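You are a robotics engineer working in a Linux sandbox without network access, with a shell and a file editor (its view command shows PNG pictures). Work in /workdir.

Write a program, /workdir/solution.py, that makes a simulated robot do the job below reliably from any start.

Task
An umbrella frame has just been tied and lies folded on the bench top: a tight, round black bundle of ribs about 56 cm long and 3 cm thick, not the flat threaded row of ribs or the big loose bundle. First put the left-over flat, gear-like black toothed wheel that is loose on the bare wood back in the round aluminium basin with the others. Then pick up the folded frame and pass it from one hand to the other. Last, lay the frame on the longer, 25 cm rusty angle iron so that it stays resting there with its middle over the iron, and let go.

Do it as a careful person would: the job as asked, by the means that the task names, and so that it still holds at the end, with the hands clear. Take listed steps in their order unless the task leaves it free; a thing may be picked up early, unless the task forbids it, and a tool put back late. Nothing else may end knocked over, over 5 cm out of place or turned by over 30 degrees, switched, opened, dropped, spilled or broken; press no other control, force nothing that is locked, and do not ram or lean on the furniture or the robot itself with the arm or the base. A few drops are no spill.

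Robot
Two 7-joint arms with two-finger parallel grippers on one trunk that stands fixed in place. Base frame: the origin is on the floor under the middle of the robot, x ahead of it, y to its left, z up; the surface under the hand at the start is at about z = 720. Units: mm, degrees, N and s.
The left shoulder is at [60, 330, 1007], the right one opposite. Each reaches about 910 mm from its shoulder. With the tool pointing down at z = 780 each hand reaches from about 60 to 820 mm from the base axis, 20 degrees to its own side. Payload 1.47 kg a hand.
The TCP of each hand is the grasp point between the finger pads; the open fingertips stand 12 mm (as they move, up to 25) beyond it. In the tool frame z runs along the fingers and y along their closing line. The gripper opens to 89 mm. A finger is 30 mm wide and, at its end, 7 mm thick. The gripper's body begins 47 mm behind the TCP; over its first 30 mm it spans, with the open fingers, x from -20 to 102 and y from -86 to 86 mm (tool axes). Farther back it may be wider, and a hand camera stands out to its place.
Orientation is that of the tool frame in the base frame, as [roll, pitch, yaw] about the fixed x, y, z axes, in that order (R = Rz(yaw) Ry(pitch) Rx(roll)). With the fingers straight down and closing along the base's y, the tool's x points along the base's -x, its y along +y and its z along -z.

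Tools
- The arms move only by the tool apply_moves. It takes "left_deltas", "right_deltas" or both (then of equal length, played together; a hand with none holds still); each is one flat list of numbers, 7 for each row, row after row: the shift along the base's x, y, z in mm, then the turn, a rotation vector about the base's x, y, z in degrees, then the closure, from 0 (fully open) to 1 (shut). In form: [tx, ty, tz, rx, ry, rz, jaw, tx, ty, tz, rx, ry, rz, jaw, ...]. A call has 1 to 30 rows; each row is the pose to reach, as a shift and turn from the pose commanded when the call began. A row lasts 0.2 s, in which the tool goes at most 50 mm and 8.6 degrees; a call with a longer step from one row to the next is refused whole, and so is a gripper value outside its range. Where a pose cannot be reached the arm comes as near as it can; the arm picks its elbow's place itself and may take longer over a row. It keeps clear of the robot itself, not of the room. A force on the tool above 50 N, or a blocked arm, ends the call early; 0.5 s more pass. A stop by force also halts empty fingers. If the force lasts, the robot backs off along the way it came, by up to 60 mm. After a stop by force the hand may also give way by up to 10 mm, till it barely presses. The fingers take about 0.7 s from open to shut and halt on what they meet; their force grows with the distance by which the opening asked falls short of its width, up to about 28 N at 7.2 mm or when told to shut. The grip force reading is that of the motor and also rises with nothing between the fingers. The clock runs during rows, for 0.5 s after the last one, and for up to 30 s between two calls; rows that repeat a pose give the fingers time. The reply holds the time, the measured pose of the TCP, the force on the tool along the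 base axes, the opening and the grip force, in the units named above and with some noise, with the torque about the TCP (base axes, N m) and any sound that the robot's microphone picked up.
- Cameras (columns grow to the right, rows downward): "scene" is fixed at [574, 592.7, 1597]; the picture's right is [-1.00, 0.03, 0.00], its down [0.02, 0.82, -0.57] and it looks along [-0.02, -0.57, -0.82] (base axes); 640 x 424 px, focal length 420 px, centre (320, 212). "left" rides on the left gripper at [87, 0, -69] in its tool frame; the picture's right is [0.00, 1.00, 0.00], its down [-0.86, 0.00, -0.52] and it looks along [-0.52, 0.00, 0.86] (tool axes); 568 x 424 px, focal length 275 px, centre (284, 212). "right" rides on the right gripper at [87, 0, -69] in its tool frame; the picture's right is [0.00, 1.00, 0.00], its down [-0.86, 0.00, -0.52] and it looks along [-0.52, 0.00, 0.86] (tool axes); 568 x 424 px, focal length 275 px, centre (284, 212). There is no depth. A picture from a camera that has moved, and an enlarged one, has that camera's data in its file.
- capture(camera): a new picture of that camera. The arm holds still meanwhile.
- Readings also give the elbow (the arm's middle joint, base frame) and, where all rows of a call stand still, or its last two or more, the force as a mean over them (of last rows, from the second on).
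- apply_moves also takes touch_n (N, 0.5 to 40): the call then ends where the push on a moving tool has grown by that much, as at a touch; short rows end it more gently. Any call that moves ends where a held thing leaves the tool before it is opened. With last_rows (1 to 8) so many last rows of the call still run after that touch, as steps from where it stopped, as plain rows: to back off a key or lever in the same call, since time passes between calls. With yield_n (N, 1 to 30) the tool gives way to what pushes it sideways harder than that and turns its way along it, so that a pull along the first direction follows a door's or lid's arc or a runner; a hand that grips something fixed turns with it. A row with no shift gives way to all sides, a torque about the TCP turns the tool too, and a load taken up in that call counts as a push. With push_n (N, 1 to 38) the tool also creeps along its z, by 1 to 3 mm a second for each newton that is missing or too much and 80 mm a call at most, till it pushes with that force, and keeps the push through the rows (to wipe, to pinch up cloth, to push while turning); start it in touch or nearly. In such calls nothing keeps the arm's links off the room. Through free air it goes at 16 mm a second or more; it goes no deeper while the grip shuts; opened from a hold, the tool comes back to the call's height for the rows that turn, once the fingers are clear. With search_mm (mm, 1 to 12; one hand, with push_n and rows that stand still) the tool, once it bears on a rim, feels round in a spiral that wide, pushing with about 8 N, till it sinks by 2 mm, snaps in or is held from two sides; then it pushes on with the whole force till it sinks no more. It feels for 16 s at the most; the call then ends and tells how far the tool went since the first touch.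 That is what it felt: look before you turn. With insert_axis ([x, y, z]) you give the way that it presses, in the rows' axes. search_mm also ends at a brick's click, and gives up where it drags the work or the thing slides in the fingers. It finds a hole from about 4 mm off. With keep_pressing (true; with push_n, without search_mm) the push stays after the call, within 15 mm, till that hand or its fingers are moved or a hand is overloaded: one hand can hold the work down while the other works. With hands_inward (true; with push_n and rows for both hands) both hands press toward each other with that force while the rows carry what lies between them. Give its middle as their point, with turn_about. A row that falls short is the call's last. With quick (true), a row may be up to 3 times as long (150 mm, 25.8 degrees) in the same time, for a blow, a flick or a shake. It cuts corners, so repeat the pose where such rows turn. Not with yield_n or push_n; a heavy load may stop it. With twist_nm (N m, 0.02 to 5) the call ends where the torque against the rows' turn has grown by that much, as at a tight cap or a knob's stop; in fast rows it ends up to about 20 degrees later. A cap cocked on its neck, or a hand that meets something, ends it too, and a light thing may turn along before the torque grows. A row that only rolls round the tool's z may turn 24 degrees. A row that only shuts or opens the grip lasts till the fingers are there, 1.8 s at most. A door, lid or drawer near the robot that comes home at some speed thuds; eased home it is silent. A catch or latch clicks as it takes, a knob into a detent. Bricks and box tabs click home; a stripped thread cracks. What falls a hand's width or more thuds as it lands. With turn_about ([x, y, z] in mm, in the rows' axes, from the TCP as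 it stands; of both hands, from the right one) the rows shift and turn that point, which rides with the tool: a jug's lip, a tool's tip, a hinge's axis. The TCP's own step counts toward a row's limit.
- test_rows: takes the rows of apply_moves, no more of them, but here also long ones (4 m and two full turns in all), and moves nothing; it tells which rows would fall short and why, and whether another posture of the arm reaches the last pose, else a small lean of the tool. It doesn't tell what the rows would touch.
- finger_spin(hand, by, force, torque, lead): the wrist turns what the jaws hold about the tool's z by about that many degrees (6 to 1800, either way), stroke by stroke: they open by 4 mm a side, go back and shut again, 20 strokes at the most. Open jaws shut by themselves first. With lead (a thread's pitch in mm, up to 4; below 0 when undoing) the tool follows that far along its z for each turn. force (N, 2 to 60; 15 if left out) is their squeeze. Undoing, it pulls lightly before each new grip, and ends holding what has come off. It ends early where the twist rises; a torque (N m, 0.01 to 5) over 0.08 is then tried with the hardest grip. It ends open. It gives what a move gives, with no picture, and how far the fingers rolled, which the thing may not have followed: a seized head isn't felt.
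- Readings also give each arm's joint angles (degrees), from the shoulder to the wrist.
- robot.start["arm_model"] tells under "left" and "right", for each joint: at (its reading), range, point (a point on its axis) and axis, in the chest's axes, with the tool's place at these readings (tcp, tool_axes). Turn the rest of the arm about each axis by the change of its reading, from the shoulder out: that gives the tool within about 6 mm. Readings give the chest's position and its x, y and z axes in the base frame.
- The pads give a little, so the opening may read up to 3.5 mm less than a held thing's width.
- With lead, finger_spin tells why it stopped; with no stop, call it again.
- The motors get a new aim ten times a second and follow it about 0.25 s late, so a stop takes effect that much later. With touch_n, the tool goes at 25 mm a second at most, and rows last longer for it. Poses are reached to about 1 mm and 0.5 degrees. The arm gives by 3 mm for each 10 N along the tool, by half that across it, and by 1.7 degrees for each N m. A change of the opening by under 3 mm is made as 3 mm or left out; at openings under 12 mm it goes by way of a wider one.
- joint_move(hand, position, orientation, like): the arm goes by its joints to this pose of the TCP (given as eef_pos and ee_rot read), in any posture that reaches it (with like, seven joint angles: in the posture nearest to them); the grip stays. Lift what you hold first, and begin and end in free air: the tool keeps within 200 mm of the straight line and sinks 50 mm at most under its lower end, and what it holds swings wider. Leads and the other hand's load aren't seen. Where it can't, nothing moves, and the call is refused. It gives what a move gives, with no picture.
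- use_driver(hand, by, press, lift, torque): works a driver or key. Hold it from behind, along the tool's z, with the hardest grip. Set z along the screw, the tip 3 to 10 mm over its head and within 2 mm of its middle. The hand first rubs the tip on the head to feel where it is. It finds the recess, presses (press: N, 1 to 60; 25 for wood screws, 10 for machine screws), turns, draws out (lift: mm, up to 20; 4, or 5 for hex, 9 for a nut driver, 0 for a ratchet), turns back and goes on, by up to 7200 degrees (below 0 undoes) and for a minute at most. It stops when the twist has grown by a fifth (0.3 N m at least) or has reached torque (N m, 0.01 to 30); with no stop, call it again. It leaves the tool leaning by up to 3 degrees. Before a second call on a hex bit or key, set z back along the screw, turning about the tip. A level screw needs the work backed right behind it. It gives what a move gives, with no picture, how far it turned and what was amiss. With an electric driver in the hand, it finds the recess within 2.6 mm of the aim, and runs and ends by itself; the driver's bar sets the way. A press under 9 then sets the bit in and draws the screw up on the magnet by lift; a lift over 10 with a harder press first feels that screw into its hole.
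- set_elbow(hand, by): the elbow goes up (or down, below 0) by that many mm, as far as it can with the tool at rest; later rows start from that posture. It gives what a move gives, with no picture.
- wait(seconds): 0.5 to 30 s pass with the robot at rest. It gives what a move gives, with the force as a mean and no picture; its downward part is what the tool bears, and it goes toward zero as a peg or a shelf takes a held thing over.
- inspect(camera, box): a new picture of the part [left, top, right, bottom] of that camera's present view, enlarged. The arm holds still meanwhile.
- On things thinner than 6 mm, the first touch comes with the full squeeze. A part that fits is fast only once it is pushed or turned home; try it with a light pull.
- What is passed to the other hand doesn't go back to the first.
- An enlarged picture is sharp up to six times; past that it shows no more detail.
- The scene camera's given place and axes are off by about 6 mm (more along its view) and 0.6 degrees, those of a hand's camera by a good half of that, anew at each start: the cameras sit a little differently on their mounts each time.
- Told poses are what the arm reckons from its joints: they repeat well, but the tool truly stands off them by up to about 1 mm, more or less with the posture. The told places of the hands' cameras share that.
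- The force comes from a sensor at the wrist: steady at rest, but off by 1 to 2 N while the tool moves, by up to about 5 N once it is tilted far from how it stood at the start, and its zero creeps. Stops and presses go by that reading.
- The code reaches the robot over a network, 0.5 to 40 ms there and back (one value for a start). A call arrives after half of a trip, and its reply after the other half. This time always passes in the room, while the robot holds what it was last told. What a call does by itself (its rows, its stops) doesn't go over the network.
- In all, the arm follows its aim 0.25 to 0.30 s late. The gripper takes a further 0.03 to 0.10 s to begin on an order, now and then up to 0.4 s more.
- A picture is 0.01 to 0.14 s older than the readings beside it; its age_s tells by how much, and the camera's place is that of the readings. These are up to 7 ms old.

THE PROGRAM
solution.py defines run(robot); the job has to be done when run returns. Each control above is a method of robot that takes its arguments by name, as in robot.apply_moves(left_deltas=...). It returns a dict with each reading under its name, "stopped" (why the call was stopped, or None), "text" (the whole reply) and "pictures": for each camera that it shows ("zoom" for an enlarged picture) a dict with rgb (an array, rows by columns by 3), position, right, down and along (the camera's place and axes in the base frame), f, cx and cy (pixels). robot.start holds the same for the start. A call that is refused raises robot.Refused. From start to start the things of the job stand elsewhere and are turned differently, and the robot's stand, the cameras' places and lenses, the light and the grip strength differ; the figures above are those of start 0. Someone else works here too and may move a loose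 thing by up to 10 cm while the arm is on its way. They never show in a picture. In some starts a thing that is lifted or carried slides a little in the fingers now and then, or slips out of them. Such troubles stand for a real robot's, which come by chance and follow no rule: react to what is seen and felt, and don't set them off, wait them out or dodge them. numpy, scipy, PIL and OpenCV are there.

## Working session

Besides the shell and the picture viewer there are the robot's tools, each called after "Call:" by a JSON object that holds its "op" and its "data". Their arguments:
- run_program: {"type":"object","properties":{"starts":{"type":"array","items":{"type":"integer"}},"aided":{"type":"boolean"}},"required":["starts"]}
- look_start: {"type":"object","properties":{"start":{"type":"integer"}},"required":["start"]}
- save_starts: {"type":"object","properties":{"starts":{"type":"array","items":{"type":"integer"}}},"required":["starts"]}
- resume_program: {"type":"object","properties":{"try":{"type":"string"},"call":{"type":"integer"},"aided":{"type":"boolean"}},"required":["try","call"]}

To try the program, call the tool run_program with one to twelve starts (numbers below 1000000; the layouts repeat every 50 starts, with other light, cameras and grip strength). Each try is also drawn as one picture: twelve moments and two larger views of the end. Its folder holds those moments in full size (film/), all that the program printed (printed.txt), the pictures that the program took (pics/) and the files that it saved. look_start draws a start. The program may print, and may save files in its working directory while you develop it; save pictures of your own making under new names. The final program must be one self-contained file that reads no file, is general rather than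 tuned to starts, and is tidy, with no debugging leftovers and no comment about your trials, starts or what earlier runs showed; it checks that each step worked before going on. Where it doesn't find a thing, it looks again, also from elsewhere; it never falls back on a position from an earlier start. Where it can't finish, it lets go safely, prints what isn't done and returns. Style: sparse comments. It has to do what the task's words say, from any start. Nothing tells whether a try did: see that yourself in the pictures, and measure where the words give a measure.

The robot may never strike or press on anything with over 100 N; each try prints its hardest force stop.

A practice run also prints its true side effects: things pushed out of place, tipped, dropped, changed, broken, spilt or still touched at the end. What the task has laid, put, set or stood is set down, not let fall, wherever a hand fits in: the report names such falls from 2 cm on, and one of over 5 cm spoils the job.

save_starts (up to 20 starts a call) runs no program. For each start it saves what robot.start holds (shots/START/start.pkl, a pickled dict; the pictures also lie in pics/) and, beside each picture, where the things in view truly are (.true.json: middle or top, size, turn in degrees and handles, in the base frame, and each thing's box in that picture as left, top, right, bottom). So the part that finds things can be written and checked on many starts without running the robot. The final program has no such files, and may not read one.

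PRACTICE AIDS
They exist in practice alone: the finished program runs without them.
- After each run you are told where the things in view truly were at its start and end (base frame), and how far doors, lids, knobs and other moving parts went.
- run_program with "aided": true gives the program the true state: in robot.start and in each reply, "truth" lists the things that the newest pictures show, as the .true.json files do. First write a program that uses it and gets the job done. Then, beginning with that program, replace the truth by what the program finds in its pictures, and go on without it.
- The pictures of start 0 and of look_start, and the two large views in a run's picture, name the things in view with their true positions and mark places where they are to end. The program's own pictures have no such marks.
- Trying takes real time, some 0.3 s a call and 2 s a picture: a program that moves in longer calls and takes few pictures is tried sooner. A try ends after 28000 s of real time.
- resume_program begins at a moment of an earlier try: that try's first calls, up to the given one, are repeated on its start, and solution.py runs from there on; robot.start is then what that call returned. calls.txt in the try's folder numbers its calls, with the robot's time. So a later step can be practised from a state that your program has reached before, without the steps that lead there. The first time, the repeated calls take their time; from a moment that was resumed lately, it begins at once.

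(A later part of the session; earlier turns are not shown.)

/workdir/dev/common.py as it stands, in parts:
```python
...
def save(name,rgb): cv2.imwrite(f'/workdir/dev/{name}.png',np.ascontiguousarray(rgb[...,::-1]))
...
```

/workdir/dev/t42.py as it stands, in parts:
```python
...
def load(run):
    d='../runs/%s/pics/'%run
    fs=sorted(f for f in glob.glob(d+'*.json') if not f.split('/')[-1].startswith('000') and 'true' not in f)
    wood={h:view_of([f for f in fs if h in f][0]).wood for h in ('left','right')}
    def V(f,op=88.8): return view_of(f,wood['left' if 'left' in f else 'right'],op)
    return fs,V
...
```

View /tmp/ends47.png

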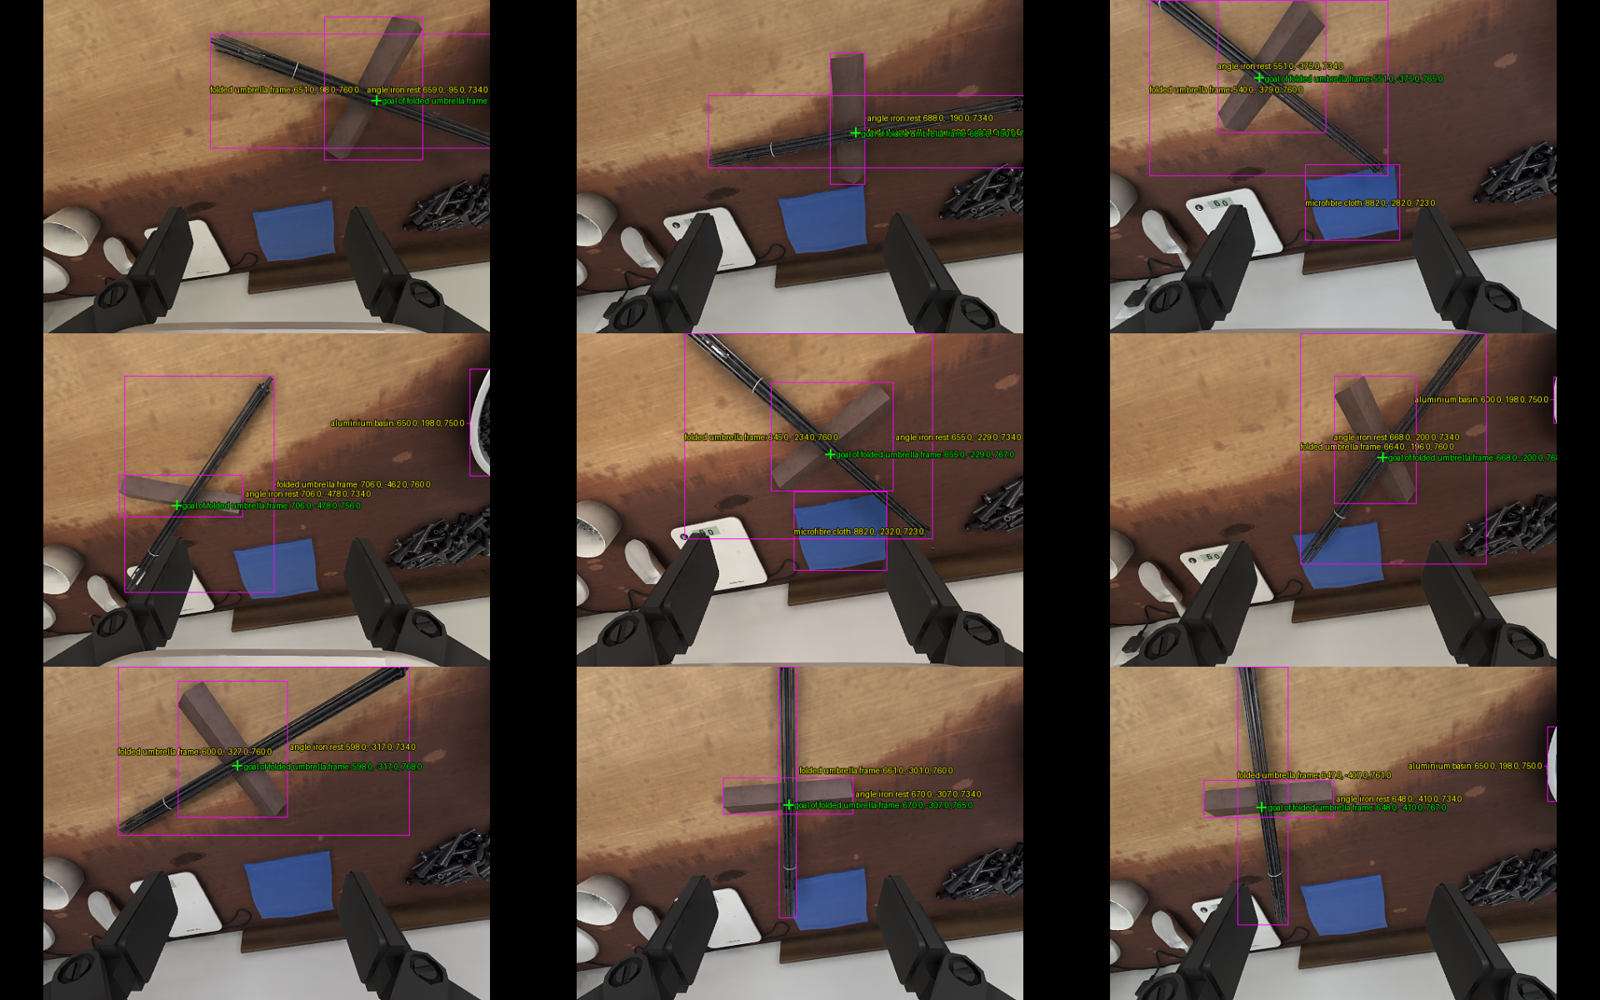

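```bash
cd /workdir && python3 - <<'E'
from PIL import Image
import json
W=Image.new('RGB',(568*3,424))
for k,n in enumerate(['014','022','024']):
    W.paste(Image.open(f'runs/047_start49/pics/{n}_left.png').convert('RGB'),(k*568,0))
    print(n,json.load(open(f'runs/047_start49/pics/{n}_left.json')))
W.save('/tmp/w49.png')
E
cmp solution.py runs/047_start49/solution.py && echo same; grep -n -i "debug\|truth\|open(\|pickle\|start [0-9]\|imwrite" solution.py
```

```text
014 {'position': [547.4, -36.3, 859.8], 'right': [0.007, 1.0, 0.0008], 'down': [0.855, -0.0064, 0.5187], 'along': [0.5187, -0.0029, -0.855], 'f': 275.4, 'cx': 284.0, 'cy': 212.0, 'age_s': 0.045}
022 {'position': [546.2, -41.1, 860.5], 'right': [0.006, 1.0, 0.0014], 'down': [0.8552, -0.0058, 0.5183], 'along': [0.5183, -0.002, -0.8552], 'f': 275.4, 'cx': 284.0, 'cy': 212.0, 'age_s': 0.035}
024 {'position': [574.1, 26.8, 860.5], 'right': [-0.17, 0.9854, -0.0016], 'down': [0.8426, 0.1463, 0.5182], 'along': [0.511, 0.0868, -0.8552], 'f': 275.4, 'cx': 284.0, 'cy': 212.0, 'age_s': 0.037}
same
```

View /tmp/w49.png

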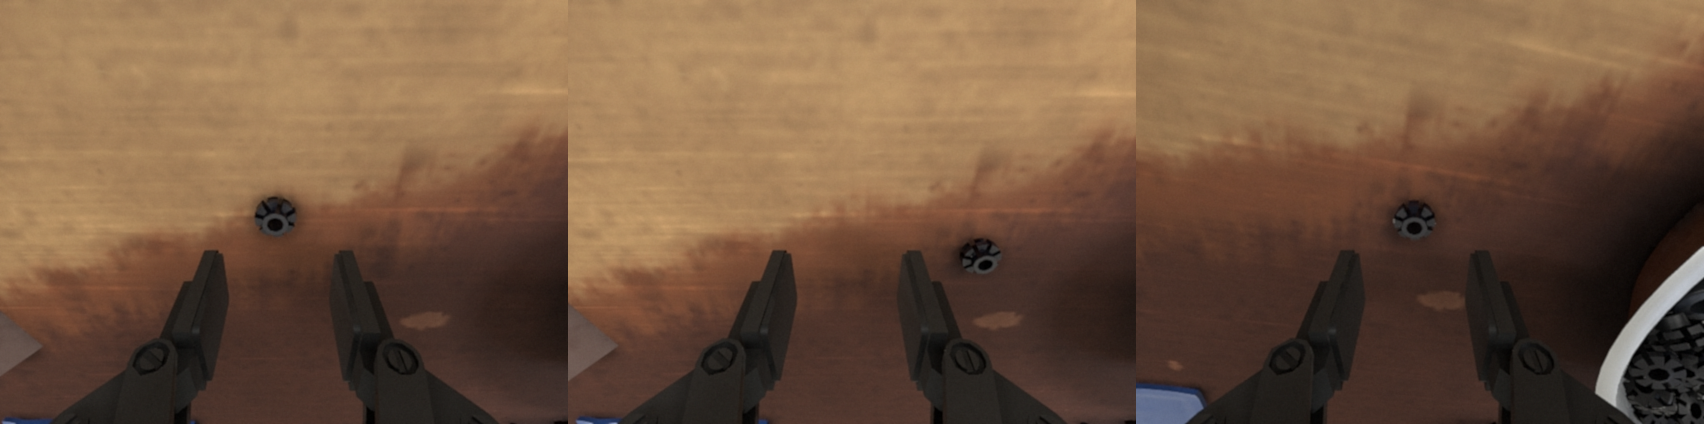

